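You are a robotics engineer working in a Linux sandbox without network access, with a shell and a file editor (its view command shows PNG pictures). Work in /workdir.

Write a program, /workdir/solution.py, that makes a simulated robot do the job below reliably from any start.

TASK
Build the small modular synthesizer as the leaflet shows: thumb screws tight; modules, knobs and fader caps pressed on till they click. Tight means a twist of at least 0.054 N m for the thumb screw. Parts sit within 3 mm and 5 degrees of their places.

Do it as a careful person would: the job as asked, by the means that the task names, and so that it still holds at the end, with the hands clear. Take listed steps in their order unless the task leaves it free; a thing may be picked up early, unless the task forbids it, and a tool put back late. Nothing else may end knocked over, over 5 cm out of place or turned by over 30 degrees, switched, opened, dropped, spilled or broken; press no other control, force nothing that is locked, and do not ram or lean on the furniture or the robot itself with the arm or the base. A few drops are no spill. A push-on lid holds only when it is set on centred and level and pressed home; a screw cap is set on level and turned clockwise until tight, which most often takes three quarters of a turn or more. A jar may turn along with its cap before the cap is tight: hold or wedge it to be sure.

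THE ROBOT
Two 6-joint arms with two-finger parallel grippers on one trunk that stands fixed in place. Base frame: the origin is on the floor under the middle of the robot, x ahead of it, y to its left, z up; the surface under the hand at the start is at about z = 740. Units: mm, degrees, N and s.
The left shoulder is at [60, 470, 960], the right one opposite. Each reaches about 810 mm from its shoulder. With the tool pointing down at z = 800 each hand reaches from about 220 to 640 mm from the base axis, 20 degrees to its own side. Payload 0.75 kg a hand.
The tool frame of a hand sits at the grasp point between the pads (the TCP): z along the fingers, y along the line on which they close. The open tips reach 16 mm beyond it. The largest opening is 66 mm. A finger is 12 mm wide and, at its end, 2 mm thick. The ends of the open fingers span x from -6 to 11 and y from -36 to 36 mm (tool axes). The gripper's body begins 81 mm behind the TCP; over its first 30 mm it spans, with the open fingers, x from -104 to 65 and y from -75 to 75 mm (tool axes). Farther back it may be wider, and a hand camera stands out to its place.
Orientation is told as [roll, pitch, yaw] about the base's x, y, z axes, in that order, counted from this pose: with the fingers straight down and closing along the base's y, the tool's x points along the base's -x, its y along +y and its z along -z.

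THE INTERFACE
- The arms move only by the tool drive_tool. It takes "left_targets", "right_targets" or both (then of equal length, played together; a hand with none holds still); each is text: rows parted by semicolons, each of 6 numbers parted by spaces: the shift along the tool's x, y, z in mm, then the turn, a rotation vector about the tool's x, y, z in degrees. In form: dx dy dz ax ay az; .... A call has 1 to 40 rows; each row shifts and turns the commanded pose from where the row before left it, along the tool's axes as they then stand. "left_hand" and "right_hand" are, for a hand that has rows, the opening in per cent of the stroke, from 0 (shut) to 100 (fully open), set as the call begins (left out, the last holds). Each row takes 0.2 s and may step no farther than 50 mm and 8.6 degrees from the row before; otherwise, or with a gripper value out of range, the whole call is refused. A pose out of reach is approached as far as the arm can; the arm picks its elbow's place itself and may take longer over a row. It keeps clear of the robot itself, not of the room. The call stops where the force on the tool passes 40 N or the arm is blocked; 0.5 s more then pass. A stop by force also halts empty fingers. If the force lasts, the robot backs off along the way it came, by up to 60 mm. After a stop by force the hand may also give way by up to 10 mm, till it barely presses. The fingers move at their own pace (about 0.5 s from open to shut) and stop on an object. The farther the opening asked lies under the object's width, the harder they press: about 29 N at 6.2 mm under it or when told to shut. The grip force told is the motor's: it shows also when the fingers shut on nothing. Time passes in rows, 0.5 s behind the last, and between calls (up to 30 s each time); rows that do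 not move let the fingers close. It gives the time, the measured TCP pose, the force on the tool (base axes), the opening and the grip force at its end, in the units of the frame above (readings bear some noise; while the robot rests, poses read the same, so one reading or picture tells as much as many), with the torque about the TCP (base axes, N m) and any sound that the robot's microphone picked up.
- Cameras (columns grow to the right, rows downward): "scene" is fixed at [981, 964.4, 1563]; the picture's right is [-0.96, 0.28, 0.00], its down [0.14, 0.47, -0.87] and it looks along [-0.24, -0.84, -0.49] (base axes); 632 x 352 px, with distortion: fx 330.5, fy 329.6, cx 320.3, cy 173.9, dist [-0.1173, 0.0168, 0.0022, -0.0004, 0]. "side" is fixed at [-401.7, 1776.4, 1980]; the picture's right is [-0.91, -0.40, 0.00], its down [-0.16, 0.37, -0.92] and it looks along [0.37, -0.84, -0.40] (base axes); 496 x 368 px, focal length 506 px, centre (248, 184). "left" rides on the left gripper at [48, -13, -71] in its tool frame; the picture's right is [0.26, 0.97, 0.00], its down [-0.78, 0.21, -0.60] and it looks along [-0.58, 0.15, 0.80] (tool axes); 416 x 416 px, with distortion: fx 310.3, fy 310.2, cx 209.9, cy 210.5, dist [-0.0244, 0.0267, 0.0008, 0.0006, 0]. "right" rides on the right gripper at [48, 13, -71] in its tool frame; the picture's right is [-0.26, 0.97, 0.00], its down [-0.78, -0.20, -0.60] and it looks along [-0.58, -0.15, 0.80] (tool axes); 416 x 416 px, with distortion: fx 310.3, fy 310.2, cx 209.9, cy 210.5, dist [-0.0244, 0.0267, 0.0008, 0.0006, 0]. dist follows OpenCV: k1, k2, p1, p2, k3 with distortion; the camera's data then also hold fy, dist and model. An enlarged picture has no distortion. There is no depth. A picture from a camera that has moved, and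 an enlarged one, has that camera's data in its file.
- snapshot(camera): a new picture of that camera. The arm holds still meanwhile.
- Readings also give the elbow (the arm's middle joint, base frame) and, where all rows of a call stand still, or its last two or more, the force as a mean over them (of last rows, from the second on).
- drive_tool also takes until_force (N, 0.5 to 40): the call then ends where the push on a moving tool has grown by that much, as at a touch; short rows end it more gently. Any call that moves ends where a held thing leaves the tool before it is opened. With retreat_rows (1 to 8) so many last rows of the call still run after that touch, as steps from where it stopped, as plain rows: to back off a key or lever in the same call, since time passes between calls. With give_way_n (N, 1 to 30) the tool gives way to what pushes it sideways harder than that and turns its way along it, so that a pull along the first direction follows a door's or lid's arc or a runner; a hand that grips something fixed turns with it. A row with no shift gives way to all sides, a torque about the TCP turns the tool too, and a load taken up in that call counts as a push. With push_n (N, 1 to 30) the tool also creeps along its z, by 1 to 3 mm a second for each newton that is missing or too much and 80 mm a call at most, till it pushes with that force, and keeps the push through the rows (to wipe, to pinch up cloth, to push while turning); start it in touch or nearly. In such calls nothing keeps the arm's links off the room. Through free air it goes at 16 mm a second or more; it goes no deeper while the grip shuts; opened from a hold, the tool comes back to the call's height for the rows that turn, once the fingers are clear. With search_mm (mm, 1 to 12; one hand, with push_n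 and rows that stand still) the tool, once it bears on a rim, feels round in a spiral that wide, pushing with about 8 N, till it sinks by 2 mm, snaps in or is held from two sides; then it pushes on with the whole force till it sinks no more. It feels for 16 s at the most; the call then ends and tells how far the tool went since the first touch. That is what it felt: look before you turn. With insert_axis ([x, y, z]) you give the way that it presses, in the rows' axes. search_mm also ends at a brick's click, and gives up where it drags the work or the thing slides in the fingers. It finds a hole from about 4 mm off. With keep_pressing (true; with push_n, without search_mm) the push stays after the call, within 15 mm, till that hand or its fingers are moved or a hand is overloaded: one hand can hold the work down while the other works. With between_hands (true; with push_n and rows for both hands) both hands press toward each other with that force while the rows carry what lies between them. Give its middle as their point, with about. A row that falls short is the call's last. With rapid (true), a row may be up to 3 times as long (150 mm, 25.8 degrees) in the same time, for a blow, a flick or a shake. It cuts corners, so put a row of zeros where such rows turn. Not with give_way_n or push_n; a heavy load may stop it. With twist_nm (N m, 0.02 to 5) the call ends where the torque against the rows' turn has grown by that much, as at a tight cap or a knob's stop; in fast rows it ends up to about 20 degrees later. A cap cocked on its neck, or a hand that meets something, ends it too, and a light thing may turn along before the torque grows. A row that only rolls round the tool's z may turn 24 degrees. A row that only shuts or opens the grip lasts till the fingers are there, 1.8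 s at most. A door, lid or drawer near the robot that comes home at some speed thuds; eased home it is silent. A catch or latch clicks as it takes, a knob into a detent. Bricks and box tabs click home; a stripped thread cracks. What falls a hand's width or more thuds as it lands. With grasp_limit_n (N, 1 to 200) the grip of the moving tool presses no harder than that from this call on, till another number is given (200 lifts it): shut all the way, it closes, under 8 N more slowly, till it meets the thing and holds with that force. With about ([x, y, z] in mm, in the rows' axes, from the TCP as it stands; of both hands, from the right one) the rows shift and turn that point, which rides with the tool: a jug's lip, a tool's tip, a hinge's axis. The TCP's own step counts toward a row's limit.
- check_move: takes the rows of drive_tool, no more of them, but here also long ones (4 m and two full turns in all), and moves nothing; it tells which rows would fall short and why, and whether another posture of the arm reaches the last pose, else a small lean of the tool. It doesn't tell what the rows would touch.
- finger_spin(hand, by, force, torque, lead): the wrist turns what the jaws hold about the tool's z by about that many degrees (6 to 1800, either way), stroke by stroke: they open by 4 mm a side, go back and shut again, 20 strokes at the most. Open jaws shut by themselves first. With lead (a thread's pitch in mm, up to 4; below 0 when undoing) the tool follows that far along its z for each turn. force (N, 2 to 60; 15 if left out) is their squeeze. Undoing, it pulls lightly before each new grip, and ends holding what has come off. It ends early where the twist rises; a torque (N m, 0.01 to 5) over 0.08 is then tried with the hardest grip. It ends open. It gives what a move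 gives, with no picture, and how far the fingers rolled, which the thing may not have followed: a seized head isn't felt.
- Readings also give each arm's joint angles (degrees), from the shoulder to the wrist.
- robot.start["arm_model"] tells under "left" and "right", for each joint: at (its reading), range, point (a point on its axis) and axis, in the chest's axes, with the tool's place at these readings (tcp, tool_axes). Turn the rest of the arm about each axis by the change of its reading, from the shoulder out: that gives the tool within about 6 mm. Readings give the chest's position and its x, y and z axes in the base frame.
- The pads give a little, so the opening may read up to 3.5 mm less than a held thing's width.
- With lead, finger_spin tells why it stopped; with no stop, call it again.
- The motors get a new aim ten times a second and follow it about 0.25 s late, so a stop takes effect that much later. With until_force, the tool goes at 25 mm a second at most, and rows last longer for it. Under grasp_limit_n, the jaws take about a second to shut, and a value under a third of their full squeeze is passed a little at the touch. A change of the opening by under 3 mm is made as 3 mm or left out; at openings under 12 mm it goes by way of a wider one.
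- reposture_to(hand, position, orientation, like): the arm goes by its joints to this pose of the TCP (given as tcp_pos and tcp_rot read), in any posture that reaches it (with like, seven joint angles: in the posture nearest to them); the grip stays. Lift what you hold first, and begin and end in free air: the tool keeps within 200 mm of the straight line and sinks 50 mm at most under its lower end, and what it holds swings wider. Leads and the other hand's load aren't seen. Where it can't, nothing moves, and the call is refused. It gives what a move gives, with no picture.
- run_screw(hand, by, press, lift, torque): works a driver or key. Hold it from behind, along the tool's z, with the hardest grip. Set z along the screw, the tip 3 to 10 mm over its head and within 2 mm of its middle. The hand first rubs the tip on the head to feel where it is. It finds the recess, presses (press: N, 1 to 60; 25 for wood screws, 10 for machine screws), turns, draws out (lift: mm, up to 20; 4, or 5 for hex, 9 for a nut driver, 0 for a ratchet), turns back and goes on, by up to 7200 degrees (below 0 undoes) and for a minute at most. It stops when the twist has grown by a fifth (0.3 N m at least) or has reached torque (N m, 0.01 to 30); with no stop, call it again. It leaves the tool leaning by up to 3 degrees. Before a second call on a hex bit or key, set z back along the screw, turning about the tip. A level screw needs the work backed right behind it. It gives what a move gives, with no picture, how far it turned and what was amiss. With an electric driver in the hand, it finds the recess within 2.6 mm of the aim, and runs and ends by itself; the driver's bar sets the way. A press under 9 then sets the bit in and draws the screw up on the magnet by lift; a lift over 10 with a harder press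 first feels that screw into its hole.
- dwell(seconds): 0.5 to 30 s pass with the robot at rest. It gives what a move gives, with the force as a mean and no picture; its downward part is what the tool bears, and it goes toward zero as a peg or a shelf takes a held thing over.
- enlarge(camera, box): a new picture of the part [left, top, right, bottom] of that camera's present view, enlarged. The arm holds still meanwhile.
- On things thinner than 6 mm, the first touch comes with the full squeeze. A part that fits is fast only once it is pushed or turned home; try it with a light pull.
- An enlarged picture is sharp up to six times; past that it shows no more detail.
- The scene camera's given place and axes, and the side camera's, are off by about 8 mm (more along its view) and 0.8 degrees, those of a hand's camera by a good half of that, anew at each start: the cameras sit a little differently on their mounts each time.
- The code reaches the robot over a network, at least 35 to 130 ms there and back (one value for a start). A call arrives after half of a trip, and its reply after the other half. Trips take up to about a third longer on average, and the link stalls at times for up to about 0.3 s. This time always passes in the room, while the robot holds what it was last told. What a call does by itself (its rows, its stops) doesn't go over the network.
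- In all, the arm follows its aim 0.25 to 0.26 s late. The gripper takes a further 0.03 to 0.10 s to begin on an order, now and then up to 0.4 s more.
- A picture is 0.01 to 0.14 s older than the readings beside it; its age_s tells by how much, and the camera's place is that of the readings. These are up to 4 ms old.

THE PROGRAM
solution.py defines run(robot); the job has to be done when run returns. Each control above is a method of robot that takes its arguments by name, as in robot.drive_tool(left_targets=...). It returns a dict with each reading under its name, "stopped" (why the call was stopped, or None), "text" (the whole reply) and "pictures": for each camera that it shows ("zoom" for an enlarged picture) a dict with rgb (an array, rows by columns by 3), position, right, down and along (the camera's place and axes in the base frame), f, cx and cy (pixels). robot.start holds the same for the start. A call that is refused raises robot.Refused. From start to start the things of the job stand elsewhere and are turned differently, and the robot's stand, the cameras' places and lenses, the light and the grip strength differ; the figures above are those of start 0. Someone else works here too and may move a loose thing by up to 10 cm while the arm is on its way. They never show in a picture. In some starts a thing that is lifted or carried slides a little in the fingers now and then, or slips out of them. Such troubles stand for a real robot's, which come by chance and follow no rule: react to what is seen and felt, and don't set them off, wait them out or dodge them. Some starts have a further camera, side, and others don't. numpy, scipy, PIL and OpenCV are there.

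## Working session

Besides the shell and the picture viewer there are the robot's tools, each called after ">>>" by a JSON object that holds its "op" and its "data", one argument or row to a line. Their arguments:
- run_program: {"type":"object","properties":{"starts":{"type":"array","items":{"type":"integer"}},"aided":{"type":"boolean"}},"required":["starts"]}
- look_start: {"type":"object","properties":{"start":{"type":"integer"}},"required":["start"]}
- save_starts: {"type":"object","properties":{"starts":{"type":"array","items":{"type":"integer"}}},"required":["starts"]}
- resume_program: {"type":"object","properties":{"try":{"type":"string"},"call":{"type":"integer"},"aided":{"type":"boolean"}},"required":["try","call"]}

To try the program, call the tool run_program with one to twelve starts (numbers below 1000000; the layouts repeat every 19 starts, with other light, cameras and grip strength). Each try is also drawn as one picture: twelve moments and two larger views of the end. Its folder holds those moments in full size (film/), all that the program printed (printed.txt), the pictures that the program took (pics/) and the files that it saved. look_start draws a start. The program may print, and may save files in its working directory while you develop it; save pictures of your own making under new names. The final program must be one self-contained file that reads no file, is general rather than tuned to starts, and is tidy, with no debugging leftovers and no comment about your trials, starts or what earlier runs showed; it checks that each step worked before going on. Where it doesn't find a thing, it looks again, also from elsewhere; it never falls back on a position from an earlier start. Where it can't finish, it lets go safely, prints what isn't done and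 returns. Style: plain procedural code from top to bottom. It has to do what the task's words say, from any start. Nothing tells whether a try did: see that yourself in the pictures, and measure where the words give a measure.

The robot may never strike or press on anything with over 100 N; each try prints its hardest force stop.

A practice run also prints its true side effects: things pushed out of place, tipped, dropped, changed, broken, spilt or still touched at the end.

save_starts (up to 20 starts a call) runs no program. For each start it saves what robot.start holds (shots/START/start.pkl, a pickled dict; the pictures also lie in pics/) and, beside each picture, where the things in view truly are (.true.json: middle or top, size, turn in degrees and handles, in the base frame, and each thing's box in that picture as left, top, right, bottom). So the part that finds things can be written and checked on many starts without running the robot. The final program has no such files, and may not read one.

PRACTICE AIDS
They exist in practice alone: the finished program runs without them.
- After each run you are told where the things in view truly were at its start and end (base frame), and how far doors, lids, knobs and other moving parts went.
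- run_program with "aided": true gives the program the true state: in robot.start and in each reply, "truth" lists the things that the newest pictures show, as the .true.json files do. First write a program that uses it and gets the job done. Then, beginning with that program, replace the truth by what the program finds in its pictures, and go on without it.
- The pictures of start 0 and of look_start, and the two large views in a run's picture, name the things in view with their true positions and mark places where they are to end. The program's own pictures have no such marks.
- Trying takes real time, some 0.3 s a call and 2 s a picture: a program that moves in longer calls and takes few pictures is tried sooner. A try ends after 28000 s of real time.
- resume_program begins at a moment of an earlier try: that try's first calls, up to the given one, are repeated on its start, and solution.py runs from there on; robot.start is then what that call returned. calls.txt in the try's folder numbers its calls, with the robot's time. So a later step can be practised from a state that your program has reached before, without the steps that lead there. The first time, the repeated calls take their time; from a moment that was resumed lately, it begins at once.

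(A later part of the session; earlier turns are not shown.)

```bash
cd /workdir; cat src/00_head.py src/10_geometry.py src/20_parts.py
```

```text
"""Builds the small modular synthesizer: cheeks, modules, thumb screws, knobs and fader caps.

Every thing is modelled by a few solids. Their edges are fitted to the pictures of the hand cameras,
which tells where the things are and how far the arms' readings are off. Grasps are planned on that model.
"""
import itertools
from types import SimpleNamespace as Record

import cv2
import numpy as np
from scipy.spatial.distance import cdist
from scipy.spatial.transform import Rotation

# ---------------------------------------------------------------- poses

DEG = np.pi / 180
X, Y, Z = np.eye(3)
inv = np.linalg.inv
norm = np.linalg.norm


def unit(v):
    return v / np.maximum(norm(v, axis=-1, keepdims=True), 1e-9)


def turn(vector):
    """The rotation matrix of a rotation vector in degrees."""
    return cv2.Rodrigues(np.asarray(vector, float) * DEG)[0]


def turn_of(R):
    """The rotation vector, in degrees, of a rotation or a pose (or of a stack of them)."""
    return Rotation.from_matrix(R[..., :3, :3]).as_rotvec(degrees=True)


def angle_between(a, b):
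    return np.arccos(np.clip(np.sum(unit(a) * unit(b), -1), -1, 1)) / DEG


def pose(R=np.eye(3), at=(0, 0, 0)):
    T = np.zeros(np.broadcast_shapes(np.shape(R)[:-2], np.shape(at)[:-1]) + (4, 4))
    T[..., :3, :3], T[..., :3, 3], T[..., 3, 3] = R, at, 1
    return T


def shifted(T, by):
    return pose(at=by) @ T


def nudged(T, step):
    """T shifted by step[:3] and turned about its own origin by step[3:]."""
    return pose(turn(step[3:]) @ T[:3, :3], T[:3, 3] + step[:3])


def step_between(A, B):
    """The step that nudges pose A to pose B."""
    return np.r_[B[:3, 3] - A[:3, 3], turn_of(B[:3, :3] @ A[:3, :3].T)]


def apply(T, points):
    """Points (or one point) carried by a pose, or by each pose of a stack."""
    points = np.asarray(points, float)
    if points.ndim == 1:
        return T[..., :3, :3] @ points + T[..., :3, 3]
    return points @ np.swapaxes(T[..., :3, :3], -1, -2) + T[..., None, :3, 3]


def about(axis, degrees):
    """Rotations about coordinate axis 0, 1 or 2, for one angle or an array of angles."""
    a = np.asarray(degrees, float) * DEG
    i, j = (axis + 1) % 3, (axis + 2) % 3
    R = np.zeros(a.shape + (3, 3))
    R[..., axis, axis] = 1
    R[..., i, i] = R[..., j, j] = np.cos(a)
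    R[..., j, i], R[..., i, j] = np.sin(a), -np.sin(a)
    return R


def heading(v):
    return np.arctan2(v[..., 1], v[..., 0]) / DEG


# ---------------------------------------------------------------- solids

PAINT = {
    'table': (160, 136, 100), 'board': (86, 93, 100), 'walnut': (89, 69, 59), 'beech': (150, 130, 98),
    'black': (45, 47, 49), 'hole': (25, 25, 25), 'rail': (178, 184, 187), 'steel': (150, 150, 146),
    'pcb': (52, 80, 63), 'holder': (92, 98, 104), 'finger': (44, 43, 42), 'mirror': (62, 63, 56),
    'red': (148, 67, 62), 'blue': (72, 96, 138), 'yellow': (184, 162, 70), 'green': (64, 108, 74),
    'white': (182, 183, 174), 'paper': (150, 150, 145),
}
SHADES = {  # how much darker or lighter than that a paint may look, as a logarithm
    'black': (-1.2, 0.3), 'hole': (-1.2, 0.5), 'finger': (-0.8, 1.0), 'mirror': (-0.8, 0.6), 'steel': (-1, 0.4),
    'white': (-0.35, 0.2), 'walnut': (-0.9, 0.15), 'holder': (-0.9, 0.2), 'pcb': (-1, 0.2),
}
PAINTS = list(PAINT)
PAINT_RGB = np.array(list(PAINT.values()), float)
BLOCK_FACES = [(0, 1, 3, 2), (4, 6, 7, 5), (0, 4, 5, 1), (2, 3, 7, 6), (0, 2, 6, 4), (1, 5, 7, 3)]
BLOCK_EDGES = [(a, a | bit) for a in range(8) for bit in (1, 2, 4) if not a & bit]


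def box(paint, xs, ys, zs, blur=0.15):
    """A block. blur tells, in mm, how well a picture's edges follow its own; None: not at all."""
    corners = np.array(list(itertools.product(sorted(xs), sorted(ys), sorted(zs))), float)
    return {'paint': paint, 'corners': corners, 'radius': 0, 'blur': blur}


def rod(paint, x, y, radius, zs, blur=0.15):
    return {**box(paint, span(x, 2 * radius), span(y, 2 * radius), zs, blur), 'radius': radius}


def wedge(paint, low, high, blur=0.15):
    """A block that tapers between two sections, each (xs, ys, z)."""
    corners = [(sorted(xs)[i], sorted(ys)[j], z) for i in (0, 1) for j in (0, 1) for xs, ys, z in (low, high)]
    return {'paint': paint, 'corners': np.array(corners, float), 'radius': 0, 'blur': blur}


def span(middle, size):
    return middle - size / 2, middle + size / 2


def edge_marks(solid):
    """Rows of point, direction and radius along a solid's edges; a radius marks a rod's outline."""
    corners, radius, marks = solid['corners'], solid['radius'], []

    def along(a, b, offset=0):
        count = int(np.clip(1.6 * norm(b - a) ** 0.55, 0, 40)) if norm(b - a) > 2.5 else 0
        marks.extend([*(a + (b - a) * (i + 1) / (count + 1)), *unit(b - a), offset] for i in range(count))

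    if radius:
        low, high = corners[::2].mean(0), corners[1::2].mean(0)
        for end in (low, high) if high[2] - low[2] > 0.5 else (high,):
            for R in about(2, np.linspace(0, 360, 2 * int(4 + radius), endpoint=False)):
                marks.append([*(end + radius * R[:, 0]), *R[:, 1], 0])
        along(low, high, radius)
        along(low, high, -radius)
    else:
        flat = corners[1, 2] - corners[0, 2] < 0.5
        for a, b in BLOCK_EDGES:
            if a % 2 or not flat:
                along(corners[a], corners[b])
    return marks


def shape(solids):
    """Solids gathered in arrays: their faces as planes and their edges as marks."""
    corners = np.array([s['corners'] for s in solids])
    quads = corners[:, BLOCK_FACES]
    normals = unit(np.cross(quads[:, :, 2] - quads[:, :, 0], quads[:, :, 3] - quads[:, :, 1]))
    centre = corners.mean(1)
    marks = [m + [i, s['blur']] for i, s in enumerate(solids) if s['blur'] for m in edge_marks(s)]
    return {'corners': corners, 'normals': normals, 'offsets': np.sum(normals * quads.mean(2), -1),
            'centre': centre, 'extent': norm(corners - centre[:, None], axis=-1).max(1),
            'radius': np.array([s['radius'] for s in solids], float),
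            'paint': np.array([PAINTS.index(s['paint']) for s in solids]),
            'marks': np.array(marks, float).reshape(-1, 9)}


def scenery(placed):
    """The solids of (shape, pose) pairs, all in one frame."""
    pieces = []
    for owner, (form, T) in enumerate(placed):
        normals, count = form['normals'] @ T[:3, :3].T, len(form['paint'])
        pieces.append({'normals': normals, 'offsets': form['offsets'] + normals @ T[:3, 3],
                       'centre': apply(T, form['centre']), 'axis': np.tile(T[:3, 2], (count, 1)),
                       'owner': np.full(count, owner), 'index': np.arange(count),
                       'extent': form['extent'], 'radius': form['radius'], 'paint': form['paint']})
    return {key: np.concatenate([piece[key] for piece in pieces]) for key in pieces[0]}


def cast(scene, eye, rays):
    """For unit rays from eye: the distance to the first solid, that solid (or -1) and its normal."""
    towards = scene['centre'] - eye
    ahead = rays @ towards.T
    ray, solid = np.nonzero(np.sum(towards ** 2, 1) - np.maximum(ahead, 0) ** 2 < scene['extent'] ** 2)
    normals = scene['normals'][solid]
    slope = np.einsum('nij,nj->ni', normals, rays[ray]) + 1e-12
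    reach = (scene['offsets'] - scene['normals'] @ eye)[solid] / slope
    entries = np.where(slope < 0, reach, -1e9)
    face, rows = entries.argmax(1), np.arange(len(ray))
    enter, leave, normal = entries[rows, face], np.where(slope > 0, reach, 1e9).min(1), normals[rows, face]
    k = np.flatnonzero((scene['radius'][solid] > 0) & (enter < leave))
    axis, start, way = scene['axis'][solid[k]], -towards[solid[k]], rays[ray[k]]
    start, way = (v - axis * np.sum(v * axis, 1, keepdims=True) for v in (start, way))
    a, b = np.sum(way ** 2, 1) + 1e-12, np.sum(way * start, 1)
    inside = b * b - a * (np.sum(start ** 2, 1) - scene['radius'][solid[k]] ** 2)
    root = np.sqrt(np.maximum(inside, 0))
    near = (-b - root) / a
    normal[k] = np.where((near > enter[k])[:, None], unit(start + way * near[:, None]), normal[k])
    enter[k] = np.maximum(enter[k], near)
    leave[k] = np.where(inside > 0, np.minimum(leave[k], (root - b) / a), -1e9)
    hits = np.flatnonzero((enter < leave) & (enter > 0))
    hits = hits[np.argsort(-enter[hits])]
    depth, first, facing = np.full(len(rays), 1e5), np.full(len(rays), -1), np.tile(Z, (len(rays), 1))
    depth[ray[hits]], first[ray[hits]], facing[ray[hits]] = enter[hits], solid[hits], normal[hits]
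    return depth, first, facing


def clearance(scene, points, limit=30.0):
    """About how far each point is from the nearest solid, up to limit."""
    flat = points.reshape(-1, 3)
    point, solid = np.nonzero(cdist(flat, scene['centre']) < scene['extent'] + limit)
    beyond = np.einsum('nij,nj->ni', scene['normals'][solid], flat[point]) - scene['offsets'][solid]
    k = np.flatnonzero(scene['radius'][solid] > 0)
    radial = norm(np.cross(flat[point[k]] - scene['centre'][solid[k]], scene['axis'][solid[k]]), axis=1)
    beyond[k, 0], beyond[k, 1:4] = radial - scene['radius'][solid[k]], -1e3
    gaps = np.full(len(flat), limit)
    np.minimum.at(gaps, point, norm(np.maximum(beyond, 0), axis=1) + np.minimum(beyond.max(1), 0))
    return gaps.reshape(points.shape[:-1])


# ---------------------------------------------------------------- the things

TABLE_TOP, TABLE_EDGE = 740.0, 200.0
RAIL_TOP, PANEL, SHAFT_TOP, SCREW_Y = 44.0, 2.4, 15.0, -57.0
MODULES = {  # width, place along the case, places of the shafts; in the leaflet's order
    'red': (60, -98, (20, -14)), 'blue': (46, -44, (20, -14)), 'yellow': (50, 5, (20,)),
    'green': (46, 54, (22, -14)), 'white': (50, 103, (4,)),
}
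RACK_HOLES = [(-5, y, 21) for y in (-72, -36, 0, 36, 72)]
SIGNS = (-1, 1)


def spot(paint, x, y, radius, z, blur=0.15):
    return rod(paint, x, y, radius, (z, z + 0.02), blur)


def case_solids():
    solids = [box('black', (-149, 149), (-70, 70), (0, 8), 0.5), box('pcb', (-125, 125), (-7, 43), (8, 22), 0.4)]
    for s in SIGNS:
        solids += [box('rail', (-132.3, 132.3), (50 * s, 70 * s), (RAIL_TOP - 0.02, RAIL_TOP)),
                   box('mirror', (-132.3, 132.3), (50 * s, 70 * s), (32, RAIL_TOP - 0.02), None),
                   box('black', (-132.3, 132.3), (50 * s, 70 * s), (8, 32), None),
                   box('black', (128 * s, 132.3 * s), (-50, 50), (8, RAIL_TOP - 0.1), None)]
        solids += [rod('beech', 141 * s, 45 * t, 2.9, (8, 24.6), 0.4) for t in SIGNS]
    for _, x, _ in MODULES.values():
        solids += [spot('hole', x, SCREW_Y, 1.8, RAIL_TOP), box('white', span(x, 31.2), span(20.1, 17.2), (22, 30.2), 0.25),
                   box('mirror', span(x, 24), span(20.1, 10), (30.2, 30.22), 0.25)]
    return solids


def board_solids():
    solids = [box('board', (-144.7, 144.7), (-99.7, 99.7), (0, 9), 0.4), box('walnut', (-17, 7), (-95, 95), (9, 21))]
    solids += [spot('hole', x, y, 2, z) for x, y, z in RACK_HOLES]
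    return solids + [box('beech', (x + 9 * s, x + 15 * s), (35 * t, 55 * t), (9, 18.8), 0.4)
                     for x in (58, 118) for s in SIGNS for t in SIGNS]


def holder_solids():
    return [box('holder', (-164.5, 164.5), (-69.6, 69.6), (0, 7.5), 0.7)] + [
        box('holder', (-164.5, 164.5), (52 * s, 66 * s), (7.5, 33.6), 0.5) for s in SIGNS]


def module_solids(colour):
    width, _, shafts = MODULES[colour]
    solids = [box(colour, span(0, width + 0.3), (-64, 64), (-PANEL, 0)), spot('hole', 0, SCREW_Y, 2.4, 0, 0.4),
              box('black', (-13.4, 13.4), (47.8, 58.2), (0, 17.4), 0.5),
              box('black', span(0, width - 8), (-46, 46), (-14, -PANEL), None),
              box('black', (-11.5, 11.5), (15.5, 24.5), (-24, -14), None)]
    for s in SIGNS:
        solids += [spot('rail', 13 * s, -38, 4, 2.3, 0.25), spot('hole', 13 * s, -38, 1.45, 2.32, 0.25)]
    return solids + [rod('steel', 0, y, 2.4, (2, SHAFT_TOP), 0.8) for y in shafts]


def knob_solids(colour):
    return [rod('black', 0, 0, 8.7, (-8, 7.4), 0.4), rod(colour, 0, 0, 7.9, (7.6, 8.05)), spot('hole', 0, 0, 3, -8.02, None)]


def finger_solids(s):
    return [wedge('finger', ((-20.5, 18.6), (5.25 * s, 25.2 * s), -36), ((-1.8, 8.2), (0.1 * s, 2.2 * s), 16.3), 0.1),
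            wedge('finger', ((-30, 27), (8 * s, 42 * s), -81), ((-20.5, 18.6), (5.25 * s, 25.2 * s), -36), None),
            box('finger', (0, 27), (7 * s, 40 * s), (-81, -43), None)]


SHAPES = {
    'table': shape([box('table', (-1000, 2000), (-1500, 1500), (-40, 0), None)]),
    'case': shape(case_solids()), 'board': shape(board_solids()), 'holder': shape(holder_solids()),
    'leaflet': shape([wedge('paper', ((-210, 210), (-96, 96), 0), ((-210, 210), (37, 41), 265), None)]),
    'cheek': shape([box('walnut', (-7.85, 7.85), (-69.6, 69.6), (-22.9, 22.8), 0.35)]
                   + [spot('hole', 0, 45 * s, 3.3, -22.92, 0.4) for s in SIGNS]),
    'screw': shape([rod('steel', 0, 0, 6.8, (-5.5, 5), 0.35), rod('steel', 0, 0, 4, (-8.5, -5.5), 0.35),
                    rod('steel', 0, 0, 1.6, (-18, -8.5), 0.35), spot('rail', 0, 0, 6.2, 5.48, 0.4)]),
    'cap': shape([box('green', (-6, 6), (-9, 9), (-8, 5.8), 0.35), box('green', (-5.5, 5.5), (-8.5, 8.5), (5.8, 7.8), 0.5),
                  box('white', (-0.9, 0.9), (-8.4, 8.4), (7.8, 8), 0.2), box('hole', (-3, 3), (-3, 3), (-8.02, -8), 0.3)]),
    **{colour + ' module': shape(module_solids(colour)) for colour in MODULES},
    **{colour + ' knob': shape(knob_solids(colour)) for colour in MODULES if colour != 'green'},
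    **{f'finger {s}': shape(finger_solids(s)) for s in SIGNS},
}
```

```bash
cd /workdir; cat src/30_frames.py src/40_vision.py
```

```text
# ---------------------------------------------------------------- what is known, and how well
# Each thing and each link of an arm is a frame: a pose in its parent's axes with six unknowns.
# world.doubt is the covariance of all these unknowns.

world = Record(robot=None, frames=[], things=[], arms=[], doubt=None)


def new_frame(name, parent, T, doubt, **more):
    count = 6 * len(world.frames)
    frame = Record(name=name, slot=slice(count, count + 6), parent=parent, pose=T, offsets=None, **more)
    world.frames.append(frame)
    world.doubt = np.pad(world.doubt, (0, 6))
    loosen(frame, doubt)
    return frame


def new_thing(kind):
    thing = new_frame(kind, None, pose(), 0, family=kind.split()[-1], shape=SHAPES[kind], known=False, support=None)
    world.things.append(thing)
    return thing


def loosen(frame, doubt):
    world.doubt[frame.slot, frame.slot] += np.diag(np.ones(6) * np.square(doubt))


def placed(frame):
    """The frame's pose in the base frame."""
    return pose() if frame is None else placed(frame.parent) @ frame.pose


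def put(thing, T, doubt, parent=None):
    """Takes the thing to be at T (base frame) and to move with parent from now on."""
    thing.parent, thing.pose, thing.known = parent, inv(placed(parent)) @ T, True
    world.doubt[thing.slot] = world.doubt[:, thing.slot] = 0
    loosen(thing, doubt)


def rides_on(frame, carrier):
    return frame is not None and (frame is carrier or rides_on(frame.parent, carrier))


def known_things(but=()):
    return [thing for thing in world.things if thing.known and not any(rides_on(thing, other) for other in but)]


def twists(frame):
    """How the frame moves with each unknown: the shift at the base's origin and the turn in radians."""
    out = np.zeros((6, len(world.doubt)))
    while frame is not None:
        above = placed(frame.parent)
        R = above[:3, :3]
        if frame.offsets is None:
            out[:, frame.slot] = np.block([[R, np.cross(apply(above, frame.pose[:3, 3]), R.T).T * DEG], [0 * R, R * DEG]])
        else:
            _, points, axes = linkage(frame.angles + frame.offsets)
            out[:, frame.slot] = np.c_[np.cross(apply(above, points), axes @ R.T), axes @ R.T].T * DEG
        frame = frame.parent
    return out


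def belief():
    return [(frame.parent, frame.pose, frame.offsets) for frame in world.frames], world.doubt.copy()


def restore(saved, step=None):
    """Goes back to a saved belief, and from there by a step in all unknowns."""
    world.doubt = saved[1].copy()
    for frame, state in zip(world.frames, saved[0]):
        frame.parent, frame.pose, frame.offsets = state
        if step is not None and frame.offsets is None:
            frame.pose = nudged(frame.pose, step[frame.slot])
        elif step is not None:
            frame.offsets = frame.offsets + step[frame.slot]
            frame.pose = linkage(frame.angles + frame.offsets)[0]


# ---------------------------------------------------------------- the arms' linkage

UPPER_ARM, FOREARM, HAND = np.array([59.55, 0, 300]), 300.0, 199.7
FLANGE = np.array([[0, 0, 1.0], [0, 1, 0], [-1, 0, 0]])
POINTING_DOWN = np.diag([-1.0, 1, -1])


def linkage(q):
    """The tool's pose seen from the shoulder, and a point and the direction of each joint's axis."""
    q = np.moveaxis(np.asarray(q, float), -1, 0)
    waist = about(2, q[0])
    elbow = waist @ about(1, q[1]) @ UPPER_ARM
    forearm = waist @ about(1, q[1] + q[2] - 90) @ about(0, q[3])
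    wrist = elbow + FOREARM * forearm[..., 0]
    hand = forearm @ about(1, q[4]) @ about(0, q[5])
    return (pose(hand @ FLANGE, wrist + HAND * hand[..., 0]),
            np.array([0 * elbow, 0 * elbow, elbow, wrist, wrist, wrist]),
            np.array([waist[..., 2], waist[..., 1], waist[..., 1], forearm[..., 0], forearm[..., 1], hand[..., 0]]))


def jacobian(q, point=(0, 0, 0)):
    """The shift of a point of the tool and the tool's turn for one degree of each joint."""
    T, points, axes = linkage(q)
    return np.c_[np.cross(axes, apply(T, point) - points) * DEG, axes].T


def joint_angles(T):
    """The inverse of linkage; the elbow's angle is nan where T is out of reach."""
    wrist = T[..., :3, 3] - HAND * T[..., :3, 2]
    far, upper, crank = norm(wrist, axis=-1), norm(UPPER_ARM), heading(UPPER_ARM[::-2])
    at_shoulder, at_elbow = (np.arccos(np.clip(c, -1, 1)) / DEG for c in (
        (upper ** 2 + far ** 2 - FOREARM ** 2) / (2 * upper * far), (far ** 2 - upper ** 2 - FOREARM ** 2) / (2 * upper * FOREARM)))
    q = [heading(wrist), angle_between(wrist, Z) - at_shoulder - crank, at_elbow + crank]
    M = np.swapaxes(about(2, q[0]) @ about(1, q[1] + q[2] - 90), -1, -2) @ T[..., :3, :3] @ FLANGE.T
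    return np.stack([q[0], q[1], np.where(at_elbow > 0, q[2], np.nan), np.arctan2(M[..., 1, 0], -M[..., 2, 0]) / DEG,
                     np.arccos(np.clip(M[..., 0, 0], -1, 1)) / DEG, np.arctan2(M[..., 0, 1], M[..., 0, 2]) / DEG], -1)


def angles_for(arm, T):
    """What the joints read when the tool truly is at T."""
    return joint_angles(inv(arm.base.pose) @ T) - arm.links.offsets


def tool_at(arm, q):
    return arm.base.pose @ linkage(q + arm.links.offsets)[0]


# ---------------------------------------------------------------- fitting the model to a picture

def view_of(arm, picture):
    """A picture without distortion, with what is needed to relate it to the model."""
    K = np.array([[picture['f'], 0, picture['cx'] - 0.5], [0, picture.get('fy', picture['f']), picture['cy'] - 0.5], [0, 0, 1]])
    rgb = np.ascontiguousarray(picture['rgb'])
    size = rgb.shape[1::-1]
    if 'dist' in picture:
        maps = cv2.initUndistortRectifyMap(K, np.array(picture['dist'], float), None, K, size, cv2.CV_32FC1)
        rgb = cv2.remap(rgb, *maps, cv2.INTER_CUBIC, borderMode=cv2.BORDER_REPLICATE)
    return Record(frame=arm.camera, camera=placed(arm.camera), focal=np.diag(K)[:2], middle=K[:2, 2], size=np.array(size),
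                  rgb=cv2.GaussianBlur(rgb.astype(np.float32), (0, 0), 0.7),
                  fingers={finger.slot.start: placed(finger) for one in world.arms for finger in one.fingers})


def frozen(view):
    """The view with its camera's place taken as settled, so that it stays of use after the arm has moved."""
    return Record(**{**vars(view), 'frame': None})


def scene_of(things, view):
    return scenery([(thing.shape, view.fingers.get(thing.slot.start, placed(thing))) for thing in things])


def project(view, points):
    local = (points - view.camera[:3, 3]) @ view.camera[:3, :3]
    return local[..., :2] / np.maximum(local[..., 2:], 1e-3) * view.focal + view.middle


def rays_of(view, pixels):
    return unit((pixels - view.middle) / view.focal @ view.camera[:3, :2].T + view.camera[:3, 2])


def in_picture(view, pixels, border=3):
    return np.all((pixels > border) & (pixels < view.size - 1 - border), -1)


def colours_at(image, pixels):
    """The image's values at a two-dimensional array of pixels."""
    return cv2.remap(image, pixels.astype(np.float32), None, cv2.INTER_LINEAR, borderMode=cv2.BORDER_REPLICATE)


def shaded(paint, facing):
    light = np.where(paint == PAINTS.index('finger'), 0.8, 0.58 + 0.42 * np.clip(facing[:, 2], -0.3, 1))
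    return PAINT_RGB[paint] * light[:, None]


def grid(xs, ys):
    return np.stack(np.meshgrid(xs, ys), -1)


def rendered(view, scene, pixels):
    """The distance, solid and normal that a scene has at each pixel."""
    rays = rays_of(view, pixels.reshape(-1, 2))
    parts = [cast(scene, view.camera[:3, 3], rays[k:k + 4000]) for k in range(0, len(rays), 4000)]
    return [np.concatenate(part).reshape(pixels.shape[:-1] + part[0].shape[1:]) for part in zip(*parts)]


def likeness(view):
    """For each paint and pixel, from 0 to 1, how well the paint explains the colour under the picture's light."""
    scene, seen = scene_of(known_things(), view), np.log(view.rgb + 12)
    pixels = grid(np.arange(4, view.size[0], 8), np.arange(4, view.size[1], 8))
    _, first, facing = rendered(view, scene, pixels)
    paint = scene['paint'][first]
    lit = (first >= 0) & (facing[..., 2] > 0.8) & (PAINT_RGB[paint].max(-1) > 85)
    tints, tint = (colours_at(seen, pixels) - np.log(PAINT_RGB[paint] + 12))[lit], np.zeros(3)
    for width in (0.2, 0.15, 0.1, 0.07, 0.07):
        gaps = tints - tint
        weights = np.exp(-np.sum((gaps - 0.7 * gaps.mean(1, keepdims=True)) ** 2, 1) / (2 * width ** 2))
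        tint += weights @ gaps / (weights.sum() + 0.01)
    view.tint = tint  # dev
    maps, grain = [], 0.035 + 2 / np.exp(seen.mean(-1))
    for name, rgb in PAINT.items():
        expected = np.minimum(np.log(np.add(rgb, 12)) + tint, np.log(267))
        gaps = seen - expected.astype(np.float32)
        light = gaps.mean(-1)
        hue = expected - expected.mean() - tint + tint.mean()
        along = (gaps - light[..., None]) @ unit(hue)
        across = np.sum((gaps - light[..., None]) ** 2, -1) - along ** 2
        low, high = SHADES.get(name, (-0.6, 0.2))
        misfit = across / grain ** 2 + (along / (grain + 0.25 * norm(hue))) ** 2 + ((light - np.clip(light, low, high)) / 0.15) ** 2
        maps.append(1 / (1 + misfit / 2))
    return np.array(maps, np.float32)


def looked_up(maps, paint, pixels, outside=0.0):
    """The mean of the paints' maps over a set of pixels, for each set in a stack."""
    column, row = np.moveaxis(np.rint(pixels).astype(int), -1, 0)
    inside = (column >= 0) & (column < maps.shape[2]) & (row >= 0) & (row < maps.shape[1])
    return np.mean(np.where(inside, maps[paint, row * inside, column * inside], outside), -1)


def picture_shift(view):
    """The turn and shift that lay the model's picture on the real one, as a function of pixels."""
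    things, maps = known_things(), likeness(view)
    scene, pixels = scene_of(things, view), grid(np.arange(0, view.size[0], 7), np.arange(0, view.size[1], 7))
    _, first, _ = rendered(view, scene, pixels)
    fingers = cv2.resize(np.uint8(scene['paint'][first] == PAINTS.index('finger')), tuple(view.size)) > 0
    maps[:, fingers] = 0.6
    scene = scene_of(known_things([view.frame.parent]), view)
    paint = scene['paint'][np.maximum(rendered(view, scene, pixels)[1], 0)]
    telling = cv2.dilate(np.uint8(paint != PAINTS.index('table')), np.ones((7, 7))) > 0
    best = np.zeros(3)

    def moved(points, moves):
        return (points - view.middle) @ about(2, moves[..., 2] / 5)[..., :2, :2] + view.middle + moves[..., None, :2]

    for stride in (9, 3, 1) if telling.any() else ():
        moves = best + stride * np.array(list(itertools.product(range(-6, 7), range(-6, 7), range(-4, 5))))
        best = moves[np.argmax(looked_up(maps, paint[telling], moved(pixels[telling], moves), 0.6) - 1e-4 * norm(moves, axis=1))]
    return lambda points: moved(points, best) - points


def visible_edges(view, things, fitted):
    """The marks of the fitted things that should show in the view, with the colours on their two sides."""
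    scene, eye, rows = scene_of(things, view), view.camera[:3, 3], []
    for owner, thing in enumerate(things):
        T, marks = placed(thing), thing.shape['marks'][:None if thing in fitted else 0]
        rows.append(np.c_[apply(T, marks[:, :3]), marks[:, 3:6] @ T[:3, :3].T, marks[:, 6:], np.full(len(marks), owner)])
    rows = np.concatenate(rows)
    across = np.cross(rows[:, 3:6], unit(rows[:, :3] - eye))
    rows[:, :3] += unit(across) * rows[:, 6:7]
    rows = rows[(norm(across, axis=1) > 0.2) & in_picture(view, project(view, rows[:, :3]))]
    point, direction, solid, owner = rows[:, :3], rows[:, 3:6], rows[:, 7].astype(int), rows[:, 9].astype(int)
    across, pixel = unit(np.cross(direction, point - eye)), project(view, point)
    depth, first, facing = cast(scene, eye, unit(np.r_[point - 0.1 * across, point + 0.1 * across] - eye))
    colours = shaded(scene['paint'][first], facing).reshape(2, -1, 3)
    first, depth = first.reshape(2, -1), depth.reshape(2, -1)
    own = (scene['owner'][first] == owner) & (scene['index'][first] == solid)
    shows = (own.any(0) & (first.min(0) >= 0) & (depth.min(0) > norm(point - eye, axis=1) - 1.5)
             & (norm(np.log(colours[1] / colours[0]), axis=1) > 0.3))
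    normal = unit(project(view, point + 0.1 * direction) - pixel)[:, ::-1] * [-1, 1]
    scale = 10 * np.sum((project(view, point + 0.1 * across) - pixel) * normal, 1)
    edges = dict(point=point, across=across, pixel=pixel, normal=normal * np.sign(scale)[:, None], scale=abs(scale),
                 behind=colours[0], beyond=colours[1], owner=owner, solid=solid, blur=rows[:, 8])
    return Record(**{name: values[shows] for name, values in edges.items()})


def find_edges(view, edges, reach):
    """For each mark, the offsets and strengths of up to three like edges within its reach, in pixels."""
    steps = np.arange(-int(reach.max()) - 2, int(reach.max()) + 3)
    pixels = edges.pixel[:, None] + steps[:, None] * edges.normal[:, None]
    along = edges.normal[:, None, ::-1] * [-1.5, 1.5]
    profile = sum(colours_at(view.rgb, pixels + k * along) for k in (-1, 0, 1)) / 3
    change = np.log(edges.beyond / edges.behind)
    change = unit(change - 0.75 * change.mean(1, keepdims=True)) / unit(edges.behind + edges.beyond)
    slope = np.einsum('nsc,nc->ns', profile[:, 2:] - profile[:, :-2], change) / 2
    light = cv2.blur(norm(profile, axis=2), (9, 1), borderType=cv2.BORDER_REPLICATE)[:, 2:-2] + 25
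    before, here, after = slope[:, :-2], slope[:, 1:-1], slope[:, 2:]
    strength = np.where((here > before) & (here >= after) & (abs(steps[2:-2]) <= reach[:, None]), here / light, 0)
    strength[strength < np.maximum(0.03, 0.35 * strength.max(1, keepdims=True))] = 0
    offset = steps[2:-2] + 0.5 * (before - after) / np.minimum(before - 2 * here + after, -1e-6) * (strength > 0)
    best = np.argsort(-strength, 1)[:, :3]
    return np.take_along_axis(offset, best, 1), np.take_along_axis(strength, best, 1)


def fit(view, fitted, widest=40, shift=None):
    """Updates all unknowns from the edges of the fitted things, and notes how many of each one's were found."""
    saved, things = belief(), known_things()
    values, vectors = np.linalg.eigh(world.doubt)
    root = vectors[:, values > 1e-7] * np.sqrt(values[values > 1e-7])
    guess, edges = np.zeros(root.shape[1]), None
    for thing in fitted:
        thing.support = None
    for share in (3, 3, 3, 1.3, 0.5, 0) if shift else (3, 1.3, 0.5, 0):
        view.camera = placed(view.frame) if view.frame else view.camera
        edges = visible_edges(view, things, fitted)
        if len(edges.owner) < 6:
            return restore(saved)
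        motion = np.c_[edges.across, np.cross(edges.point, edges.across)] * edges.scale[:, None]
        effect, camera = np.zeros((len(motion), len(guess))), twists(view.frame)
        for owner in np.unique(edges.owner):
            effect[edges.owner == owner] = motion[edges.owner == owner] @ ((twists(things[owner]) - camera) @ root)
        if shift:
            offset = np.sum(shift(edges.pixel) * edges.normal, 1) * [things[k].family != 'finger' for k in edges.owner]
            guess, shift = np.linalg.solve(100 * np.eye(len(guess)) + effect.T @ effect, effect.T @ offset), None
            restore(saved, root @ guess)
            continue
        noise = np.hypot(0.4, edges.blur * edges.scale)
        reach = np.clip(np.minimum(share * norm(effect, axis=1), share * widest / 3), 1.5 + 3 * noise, None)
        offset, strength = find_edges(view, edges, reach)
        offset += (effect @ guess)[:, None]
        _, solid, marks = np.unique(100 * edges.owner + edges.solid, return_inverse=True, return_counts=True)
        for narrowing in 0.6 * 0.65 ** np.arange(7):
            width = np.hypot(2 * noise, narrowing * reach)
            misses = offset - (effect @ guess)[:, None]
            best = np.arange(len(width)), np.argmax(np.sqrt(strength) / (1 + (misses / width[:, None]) ** 2) ** 2, 1)
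            weight = (strength[best] > 0) * (2 / width / (1 + (misses[best] / width) ** 2)) ** 2 / (1 + marks[solid] / 20)
            information = np.eye(len(guess)) + (effect.T * weight) @ effect
            guess = np.linalg.solve(information, effect.T @ (weight * offset[best]))
        restore(saved, root @ guess)
    world.doubt = root @ np.linalg.solve(information, root.T)
    view.camera = placed(view.frame) if view.frame else view.camera
    found = (strength[best] > 0) & (abs(misses[best]) < 0.3 + 2 * noise)
    plainness = np.minimum(norm(np.log(edges.beyond / edges.behind), axis=1), 1)
    for owner in np.unique(edges.owner):
        if plainness[edges.owner == owner].sum() > 10:
            things[owner].support = np.average(found, weights=plainness * (edges.owner == owner))
    view.edges, view.found = edges, found  # dev
    return None


def poorly_seen(things, limit=0.5):
    return [thing for thing in things if thing.support is not None and thing.support < limit]


def observe(view, widest=40):
    """Fits all known things. One that doesn't match may have been nudged; if not, it is left out."""
    saved, things = belief(), known_things()
    fit(view, things, widest)
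    doubted, missing = poorly_seen(things), []
    for _ in range(2 if doubted else 0):
        restore(saved)
        for thing in doubted:
            if thing not in missing and thing.family != 'finger':
                loosen(thing, (3, 3, 0.3, 0.5, 0.5, 3))
        fit(view, [thing for thing in things if thing not in missing], widest)
        missing = poorly_seen(doubted, 0.6)
        if not missing:
            break
```

```bash
cd /workdir; cat src/50_motion.py src/55_paths.py src/60_find.py
```

```text
# ---------------------------------------------------------------- driving the arms
# arm.aim holds the joint angles of the commanded pose. Friction lets a joint trail its aim: by
# TRAIL[1] when it moves the positive way and by TRAIL[0] the other way.

TRAIL = np.array([[-0.15, -1.3, -0.4, -0.15, -0.25, -0.15], [0.15, 0.55, 0.2, 0.15, 0.15, 0.15]])
STIFFNESS = np.array([2.0, 3.9, 3.9, 1.0, 2.7, 0.5])  # N m for each degree
STROKE = 66.0
TIP = np.array([3.2, 0, 16.3])  # the middle of the fingertips, in the tool's axes


def read_pose(reply, side):
    roll, pitch, yaw = reply[side + '_tcp_rot']
    return pose(about(2, yaw) @ about(1, pitch) @ about(0, roll) @ POINTING_DOWN, reply[side + '_tcp_pos'])


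def new_arm(side, start):
    out = 1 if side == 'left' else -1
    arm = Record(name=side, out=out, shoulder=pose(at=(60, 470 * out, 960)), signs=np.array([-out, 1, 1, -out, 1, -out]),
                 holds=None, aim=None)
    picture = start['pictures'][side]
    axes = Rotation.from_matrix(np.c_[picture['right'], picture['down'], picture['along']]).as_matrix()
    arm.base = new_frame('base', None, arm.shoulder, (5, 4, 3, 0.3, 0.3, 0))
    arm.links = new_frame('links', arm.base, pose(), (0.7, 0.7, 0.7, 2, 2, 3), angles=np.zeros(6))
    arm.links.offsets = np.zeros(6)
    arm.tool = new_frame('tool', arm.links, pose(), 0)
    arm.camera = new_frame('camera', arm.tool, inv(read_pose(start, side)) @ pose(axes, picture['position']), (3, 3, 5, 0.5, 0.5, 0.5))
    arm.fingers = [new_thing(f'finger {s}') for s in SIGNS]
    for finger in arm.fingers:
        put(finger, pose(), 0, arm.tool)
    world.arms.append(arm)
    return arm


def take_readings(reply):
    """Sets both arms' links and fingers from a reply. The error of the last posture fades as an arm moves."""
    for arm in world.arms:
        q = np.delete(reply[arm.name + '_joint angles'], 2) * arm.signs
        effect = jacobian(q) / np.repeat([4, 1.2], 3)[:, None]
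        miss = step_between(arm.shoulder @ linkage(q)[0], read_pose(reply, arm.name)) / np.repeat([4, 1.2], 3)
        q = q + np.linalg.solve(effect.T @ effect + np.eye(6), effect.T @ miss)
        kept = np.exp(-norm(q - arm.links.angles) / 25)
        arm.tool.pose = nudged(pose(), kept * step_between(pose(), arm.tool.pose))
        world.doubt[arm.tool.slot] *= kept
        world.doubt[:, arm.tool.slot] *= kept
        loosen(arm.tool, np.sqrt(1 - kept ** 2) * np.repeat([0.4, 0.12], 3))
        arm.links.angles, arm.links.pose = q, linkage(q + arm.links.offsets)[0]
        arm.width = reply[arm.name + '_gripper_width']
        arm.force = np.array(reply.get(arm.name + '_mean force', reply[arm.name + '_ft_force']))
        for s, finger in zip(SIGNS, arm.fingers):
            finger.pose = pose(at=(0, s * arm.width / 2, 0))
        if arm.aim is None:
            arm.aim = q


def begin(robot):
    world.robot, world.frames, world.things, world.arms, world.doubt = robot, [], [], [], np.zeros((0, 0))
    world.table = new_thing('table')
    put(world.table, pose(at=TABLE_TOP * Z), 0)
    world.left, world.right = new_arm('left', robot.start), new_arm('right', robot.start)
    take_readings(robot.start)


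def drive(arm, aims, opening=None, **options):
    """Commands a row for each set of joint angles, and the opening in mm."""
    path = linkage(np.array([arm.aim, *aims]))[0]
    steps = inv(path[:-1]) @ path[1:]
    rows = [' '.join(f'{value:.3f}' for value in row) for row in np.c_[steps[:, :3, 3], turn_of(steps)]]
    if opening is not None:
        options[arm.name + '_hand'] = float(np.clip(100 * opening / STROKE, 0, 100))
    for first in range(0, len(rows), 40):
        reply = world.robot.drive_tool(**{arm.name + '_targets': '; '.join(rows[first:first + 40])}, **options)
        take_readings(reply)
        log_reply(arm, reply, aims[-1], len(rows))  # dev
        if reply['stopped']:
            break
    arm.aim = arm.links.angles if reply['stopped'] else np.array(aims[-1])
    return reply


def relax(arm):
    """In free air no joint is farther from its aim than friction allows: a greater gap is a drift of the aim."""
    arm.aim = arm.links.angles + np.clip(arm.aim - arm.links.angles, *TRAIL)


def spaced(corners, stride=42):
    """Joint angles along the lines between corners, close enough together to be rows."""
    rows = []
    for a, b in zip(corners, corners[1:]):
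        path = linkage(np.linspace(a, b, 13))[0]
        steps = inv(path[:-1]) @ path[1:]
        count = 12 * max(norm(steps[:, :3, 3], axis=1).max() / stride, norm(turn_of(steps), axis=1).max() / min(8.2, stride / 3))
        rows.extend(np.linspace(a, b, int(count) + 2)[1:])
    return rows


def follow(arm, corners, opening=None, stride=42):
    """Moves through sets of joint angles, aiming past each by as much as the joints will trail."""
    ways = np.diff([arm.links.angles, *corners], axis=0)
    aims = corners + TRAIL.mean(0) + np.ptp(TRAIL, axis=0) / 2 * np.clip(ways / 0.2, -1, 1)
    reply = drive(arm, spaced([arm.aim, *aims], stride), opening)
    relax(arm)
    return reply


# ---------------------------------------------------------------- free postures and paths

SAFE_HEIGHT = TABLE_TOP + 130
ROBOT_BODY = shape([box('black', (-250, 162), (-630, 630), (780, 845), None)] + [rod('black', 60, 470 * s, 105, (833, 1010), None) for s in SIGNS])
HAND_BODY = shape([box('finger', (-27, 27), (-75, 75), (-130, -81), None), box('finger', (-104, 66), (-28, 28), (-135, -70), None),
                   box('finger', (-35, 35), (-35, 35), (-235, -130), None)])


def skin(solids, spacing):
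    """Points on the faces of blocks, each given by its corners."""
    points = []
    for corners in solids:
        grid = corners.reshape(2, 2, 2, 3)
        counts = [int(norm(np.diff(grid, axis=k), axis=-1).max() / spacing) + 2 for k in range(3)]
        a, b, c = (np.linspace((1, 0), (0, 1), count) for count in counts)
        outer = np.pad(np.zeros(np.subtract(counts, 2), bool), 1, constant_values=True)
        points.append(np.einsum('ai,bj,ck,ijkx->abcx', a, b, c, grid)[outer])
    return np.concatenate(points)


FINGER_SKIN = np.r_[skin(SHAPES['finger 1']['corners'][:2], 20),
                    skin([wedge('finger', ((-9, 12.2), (2.1, 11), -4), ((-1.8, 8.2), (0.1, 2.2), 16.3))['corners']], 7.5)]
HAND_SKIN = np.r_[skin([box('finger', *sides)['corners'] for sides in (
    ((-27, 27), (-75, 75), (-130, -81)), ((-104, -27), (-23, 23), (-135, -81)), ((40, 66), (-2, 28), (-100, -66)))], 19),
    skin([box('finger', (-35, 35), (-35, 35), (-235, -150))['corners']], 45)]


def hand_points(arm, opening):
    finger = FINGER_SKIN + opening / 2 * Y
    return np.r_[finger, finger * [1, -1, 1], HAND_SKIN * [1, -arm.out, 1]]


def obstacles(arm, but=()):
    """All that the arm could run into, the robot and its other hand too."""
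    robot = [(ROBOT_BODY, pose()), (HAND_BODY, placed(other_arm(arm).tool))]
    return scenery([(thing.shape, placed(thing)) for thing in known_things([arm.tool, *but])] + robot)


def other_arm(arm):
    return world.left if arm is world.right else world.right


def room(arm, scene, T, opening):
    """The hand's least clearance at each pose, less a margin that grows from the fingertips backward."""
    points = hand_points(arm, opening)
    return np.min(clearance(scene, apply(T, points)) - np.clip(0.06 * (16 - points[:, 2]), 0, 6), -1)


def strain(q):
    """How awkward postures are: 0 in the middle of the joints' ranges, infinite beyond what is usable."""
    usable = np.array([[-110, -60, 24, -125, 13, -168], [110, 67, 165, 125, 116, 168]])
    easy = np.array([[-90, -30, 45, -60, 28, -140], [90, 55, 150, 60, 98, 140]])
    beyond = np.maximum(np.maximum((easy[0] - q) / (easy[0] - usable[0]), (q - easy[1]) / (usable[1] - easy[1])), 0)
    return np.where(np.all(beyond <= 1, -1), np.sum(beyond ** 2, -1), np.inf)


def way_is_clear(arm, scene, corners, opening):
    """Whether the hand and its load keep off everything, more so the farther they are from the path's ends."""
    path = tool_at(arm, np.array(spaced(corners, 20)))
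    gaps = room(arm, scene, path, opening)
    if arm.holds:
        gaps = np.minimum(gaps, clearance(scene, apply(path @ arm.holds.pose, skin(arm.holds.shape['corners'], 15))).min(1))
    from_ends = cdist(path[:, :3, 3], tool_at(arm, np.array([corners[0], corners[-1]]))[:, :3, 3]).min(1)
    return np.all(gaps > np.minimum(0.2 * from_ends - 2, 18))


def raised(arm, q, height):
    """The posture with the tool lifted to a height, and drawn toward the shoulder if need be."""
    T = tool_at(arm, q)
    inward = unit((arm.shoulder - T)[:3, 3] * [1, 1, 0])
    options = angles_for(arm, shifted(T, max(height - T[2, 3], 0) * Z + np.arange(0, 120, 10)[:, None] * inward))
    return next((option for option in options if option[2] > 20), q - [0, 12, 0, 0, 0, 0])


def travel(arm, T, opening=None):
    """Brings the tool near T, over the top of whatever is in between."""
    start, goal, scene = arm.links.angles, angles_for(arm, T), obstacles(arm)
    corners = [start, goal]
    for height in SAFE_HEIGHT + np.array([-30, 10, 60, 120]):
        if way_is_clear(arm, scene, corners, max(arm.width, opening or 0)):
            break
        corners = [start, raised(arm, start, height), raised(arm, goal, height), goal]
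    corners = [b for a, b in zip(corners, corners[1:]) if norm(b - a) > 0.01] or [goal]
    return follow(arm, corners, opening)


def glide(arm, T, opening=None, stride=12):
    """Moves the tool to about T in a straight line, as far as it reaches."""
    start = placed(arm.tool)
    step = step_between(start, T)
    shares = np.linspace(0, 1, int(norm(step) / 40) + 2)[1:]
    corners = angles_for(arm, np.array([nudged(start, share * step) for share in shares]))
    return follow(arm, [q for q in corners if q[2] > 15] or [arm.links.angles], opening, stride)


def park(arm):
    travel(arm, pose(POINTING_DOWN, (330, 420 * arm.out, TABLE_TOP + 230)), STROKE)


def aim_camera(arm, point, distance, direction=Z):
    """Moves the camera to see a point from about that direction, in the part of the picture above the fingers."""
    choices = np.array(list(itertools.product(range(0, 360, 30), (1, 14, 27, 40, 53, 66), range(0, 360, 20), (0, 50, 120))))
    R = about(2, choices[:, 0]) @ about(1, choices[:, 1]) @ about(2, choices[:, 2])
    tools = pose(R @ about(0, 170), point + (distance + choices[:, 3:]) * R[:, :, 2]) @ inv(arm.camera.pose)
    q, scene = angles_for(arm, tools), obstacles(arm)
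    cost = (strain(q) + (angle_between(R[:, :, 2], direction) / 22) ** 2 + choices[:, 3] / 80
            + np.nan_to_num(norm(q - arm.links.angles, axis=1)) / 130)
    for k in np.argsort(cost)[:np.isfinite(cost).sum()]:
        if room(arm, scene, tools[k], STROKE) > 20:
            travel(arm, tools[k], None if arm.holds else STROKE)
            return


def picture(arm, point=None, size=0):
    """A view from the arm's camera; with a point, enlarged so that it shows size mm around it."""
    if point is not None:
        whole = view_of(arm, world.robot.start['pictures'][arm.name])
        half = np.clip(whole.focal[0] * size / 2 / norm(point - whole.camera[:3, 3]), whole.size[0] / 12, whole.size.min() / 2)
        middle = np.clip(project(whole, point), half, whole.size - half)
        frame = [int(value) for value in np.r_[middle - half, middle + half]]
        return view_of(arm, world.robot.enlarge(camera=arm.name, box=frame)['pictures']['zoom'])
    return view_of(arm, world.robot.snapshot(camera=arm.name)['pictures'][arm.name])


# ---------------------------------------------------------------- finding things in a picture

UPRIGHT, ON_SIDE, ON_END, OVERTURNED = np.eye(3), about(1, 90), about(0, 90), about(1, 180)
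ANY, HALF, FINE, ROUND = range(0, 360, 30), range(0, 180, 30), range(0, 360, 12), (0,)
RESTS = {  # the paint to look for, then the ways to lie: the turn, the height of the origin and the yaws to try
    'case': ('pcb', (UPRIGHT, 0, FINE)), 'board': ('board', (UPRIGHT, 0, FINE)), 'holder': ('holder', (UPRIGHT, 0, FINE[:15])),
    'module': (None, (UPRIGHT, 36, FINE), *((turn(tilt), 24, ANY) for tilt in (15 * X, -25 * X, 25 * Y, -25 * Y))),
    'cheek': ('walnut', (UPRIGHT, 28, FINE[:15]), (ON_SIDE, 12, FINE), (OVERTURNED, 28, FINE[:15])),
    'screw': ('steel', (UPRIGHT, 8.5, ROUND), (about(1, 90), 7, ANY), (OVERTURNED, 5.5, ROUND)),
    'knob': (None, (UPRIGHT, 8, ROUND), (ON_SIDE, 8.7, ANY), (OVERTURNED, 8, ROUND)),
    'cap': ('green', (UPRIGHT, 8, HALF), (ON_SIDE, 6, ANY), (ON_END, 9, ANY), (OVERTURNED, 8, HALF)),
}
FURNISHINGS = ('case', 'board', 'holder', 'leaflet')


def extent(thing):
    return min(norm(thing.shape['corners'], axis=-1).max(), 15 if thing.family == 'screw' else 999)


def leeway(thing, mm):
    """The doubt of a thing whose outline is uncertain by some mm. The large ones stand flat on the table."""
    doubt = np.repeat([mm, min(mm / extent(thing) / DEG, 12)], 3)
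    return np.minimum(doubt, [99, 99, 0.1, 0.03, 0.03, 99]) if thing.family in FURNISHINGS else doubt


def evidence(view, thing):
    """For each paint, how much better than the other known things it explains each pixel; and their distance."""
    scene, maps = scene_of(known_things([thing]), view), likeness(view)
    depth, first, _ = rendered(view, scene, grid(np.arange(0.5, view.size[0], 2), np.arange(0.5, view.size[1], 2)))
    depth, paint = (cv2.resize(np.float32(image), tuple(view.size), interpolation=cv2.INTER_NEAREST) for image in (depth, scene['paint'][first]))
    near = np.array([cv2.dilate(np.uint8(paint == k), np.ones((5, 5))) for k in range(len(PAINTS))])
    explained, shown = np.max(maps * near, 0), 1 - near[[PAINTS.index('finger'), PAINTS.index('paper')]].max(0)
    if thing.family == 'screw':  # steel is as grey as the board, but it glints
        grey = np.log(view.rgb.mean(-1) + 25)
        glint = cv2.morphologyEx(grey, cv2.MORPH_GRADIENT, np.ones((5, 5))) * (cv2.dilate(near.sum(0, np.uint8), np.ones((3, 3))) == 1)
        explained = explained / (1 + (cv2.blur(glint, (5, 5)) / 0.2) ** 4)
    gains = (maps - explained) * shown
    key = PAINTS.index(RESTS[thing.family][0] or thing.name.split()[0])
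    heat = np.maximum(gains[key], 0.7 * gains[PAINTS.index('black')] if thing.family == 'knob' else 0).clip(0)
    return Record(view=view, scene=scene, key=key, heat=heat, maps=np.r_[gains, -heat[None]], depth=depth,
                  strange=np.float32(explained < 0.35) * shown)


def outline(clues, thing, T, stride):
    """The pixels and paints of a thing at T where it isn't hidden, with a rim of pixels of paint -1."""
    view = clues.view
    corners = np.clip(project(view, apply(T, thing.shape['corners'].reshape(-1, 3))), -view.size, 2 * view.size)
    pixels = grid(*(np.arange(low - stride, high + 2 * stride, stride) for low, high in zip(corners.min(0), corners.max(0))))
    depth, first, _ = rendered(view, scenery([(thing.shape, T)]), pixels)
    shows = (cv2.dilate(np.uint8(first >= 0), np.ones((3, 3))) > 0) & ((first < 0) | (depth < colours_at(clues.depth, pixels) + 12))
    return pixels[shows], np.where(first >= 0, thing.shape['paint'][first], -1)[shows]


def match(clues, thing, T, fineness=20, steps=0):
    """The area (mm2) that a thing explains at T or, with steps, at the best level shift from there; and that pose."""
    view = clues.view
    away = T[:3, 3] - view.camera[:3, 3]
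    size = extent(thing) / fineness
    stride = view.focal[0] * size / max(away @ view.camera[:3, 2], 40)
    pixels, paint = outline(clues, thing, T, stride)
    if len(paint) == 0:
        return 0.0, T
    shifts = stride * grid(np.arange(-steps, steps + 1), np.arange(-steps, steps + 1)).reshape(-1, 1, 2)
    scores = looked_up(clues.maps, paint, pixels + shifts) * len(paint) * size ** 2
    ray = rays_of(view, project(view, T[:3, 3]) + shifts[scores.argmax(), 0])
    return scores.max(), pose(T[:3, :3], view.camera[:3, 3] + ray * away[2] / ray[2]) if steps else T


def ground(scene, point):
    """The height of the first surface under a point."""
    return point[2] - cast(scene, point, -Z[None])[0][0]


def sightings(clues, thing, around, radius, most=4):
    """For each spot within a radius around a point where the thing may be, its likely poses; the best first."""
    view, eye, found = clues.view, clues.view.camera[:3, 3], []
    size = view.focal[0] * extent(thing) / norm(around - eye)
    points = eye + rays_of(view, grid(*map(np.arange, view.size))) * (clues.depth[..., None] - min(extent(thing), 30))
    heat = cv2.blur(clues.heat, (int(0.8 * size) + 1,) * 2) * (norm((points - around)[..., :2], axis=-1) < radius)
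    if extent(thing) < 30:  # a small part stands out from known ground; mats and the floor don't
        heat *= np.clip((0.34 - cv2.blur(clues.strange, (int(6 * size),) * 2, borderType=cv2.BORDER_REPLICATE)) / 0.12, 0, 1)
    for _ in range(most):
        row, column = np.unravel_index(heat.argmax(), heat.shape)
        if heat[row, column] < 0.06:
            break
        cv2.circle(heat, (int(column), int(row)), int(1.3 * size), 0, -1)
        seed = points[row, column]
        floor = ground(clues.scene, seed + 12 * Z) if extent(thing) < 30 else TABLE_TOP
        options = []
        for R, height, yaws in RESTS[thing.family][1:]:
            step = np.ptp(yaws[:2])
            ring = [match(clues, thing, pose(about(2, yaw) @ R, (*seed[:2], floor + height)), 9, 6) for yaw in yaws]
            peaks = [one for k, one in enumerate(ring) if one[0] >= max(ring[k - 1][0], ring[(k + 1) % len(ring)][0])]
            for _, T in sorted(peaks, key=lambda one: -one[0])[:2]:
                for fineness, yaw in ((18, step / 3), (30, step / 8)):
                    score, T = max((match(clues, thing, nudged(T, [0, 0, 0, 0, 0, s * yaw]), fineness, 2) for s in (-1, 0, 1)),
                                   key=lambda one: one[0])
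                options.append((score, T))
        found.append(sorted(options, key=lambda one: -one[0]))
    found.sort(key=lambda options: -options[0][0])
    return [[T for score, T in options[:7] if score > 0.4 * options[0][0]] for options in found if options[0][0] > 0.04 * extent(thing) ** 2]


def best_pose(thing, all_clues, options):
    """Fits the thing to all views from each pose. Gives the best fit with the share of its edges and its area found."""
    saved, fits = belief(), []
    for T in options:
        put(thing, T, leeway(thing, 3 + extent(thing) / 12))
        supports = []
        for clues in all_clues:
            fit(clues.view, [thing], 25)
            supports += [] if thing.support is None else [thing.support]
        area = np.mean([match(clues, thing, placed(thing), 30)[0] for clues in all_clues]) / extent(thing) ** 2
        fits.append(Record(pose=placed(thing), support=np.mean(supports or 0), area=area))
    restore(saved)
    thing.known, largest = False, max(one.area for one in fits)
    fits.sort(key=lambda one: -one.support - one.area / max(largest, 0.01))
    log_fits(thing, all_clues, fits)  # dev
    return fits[0]
```

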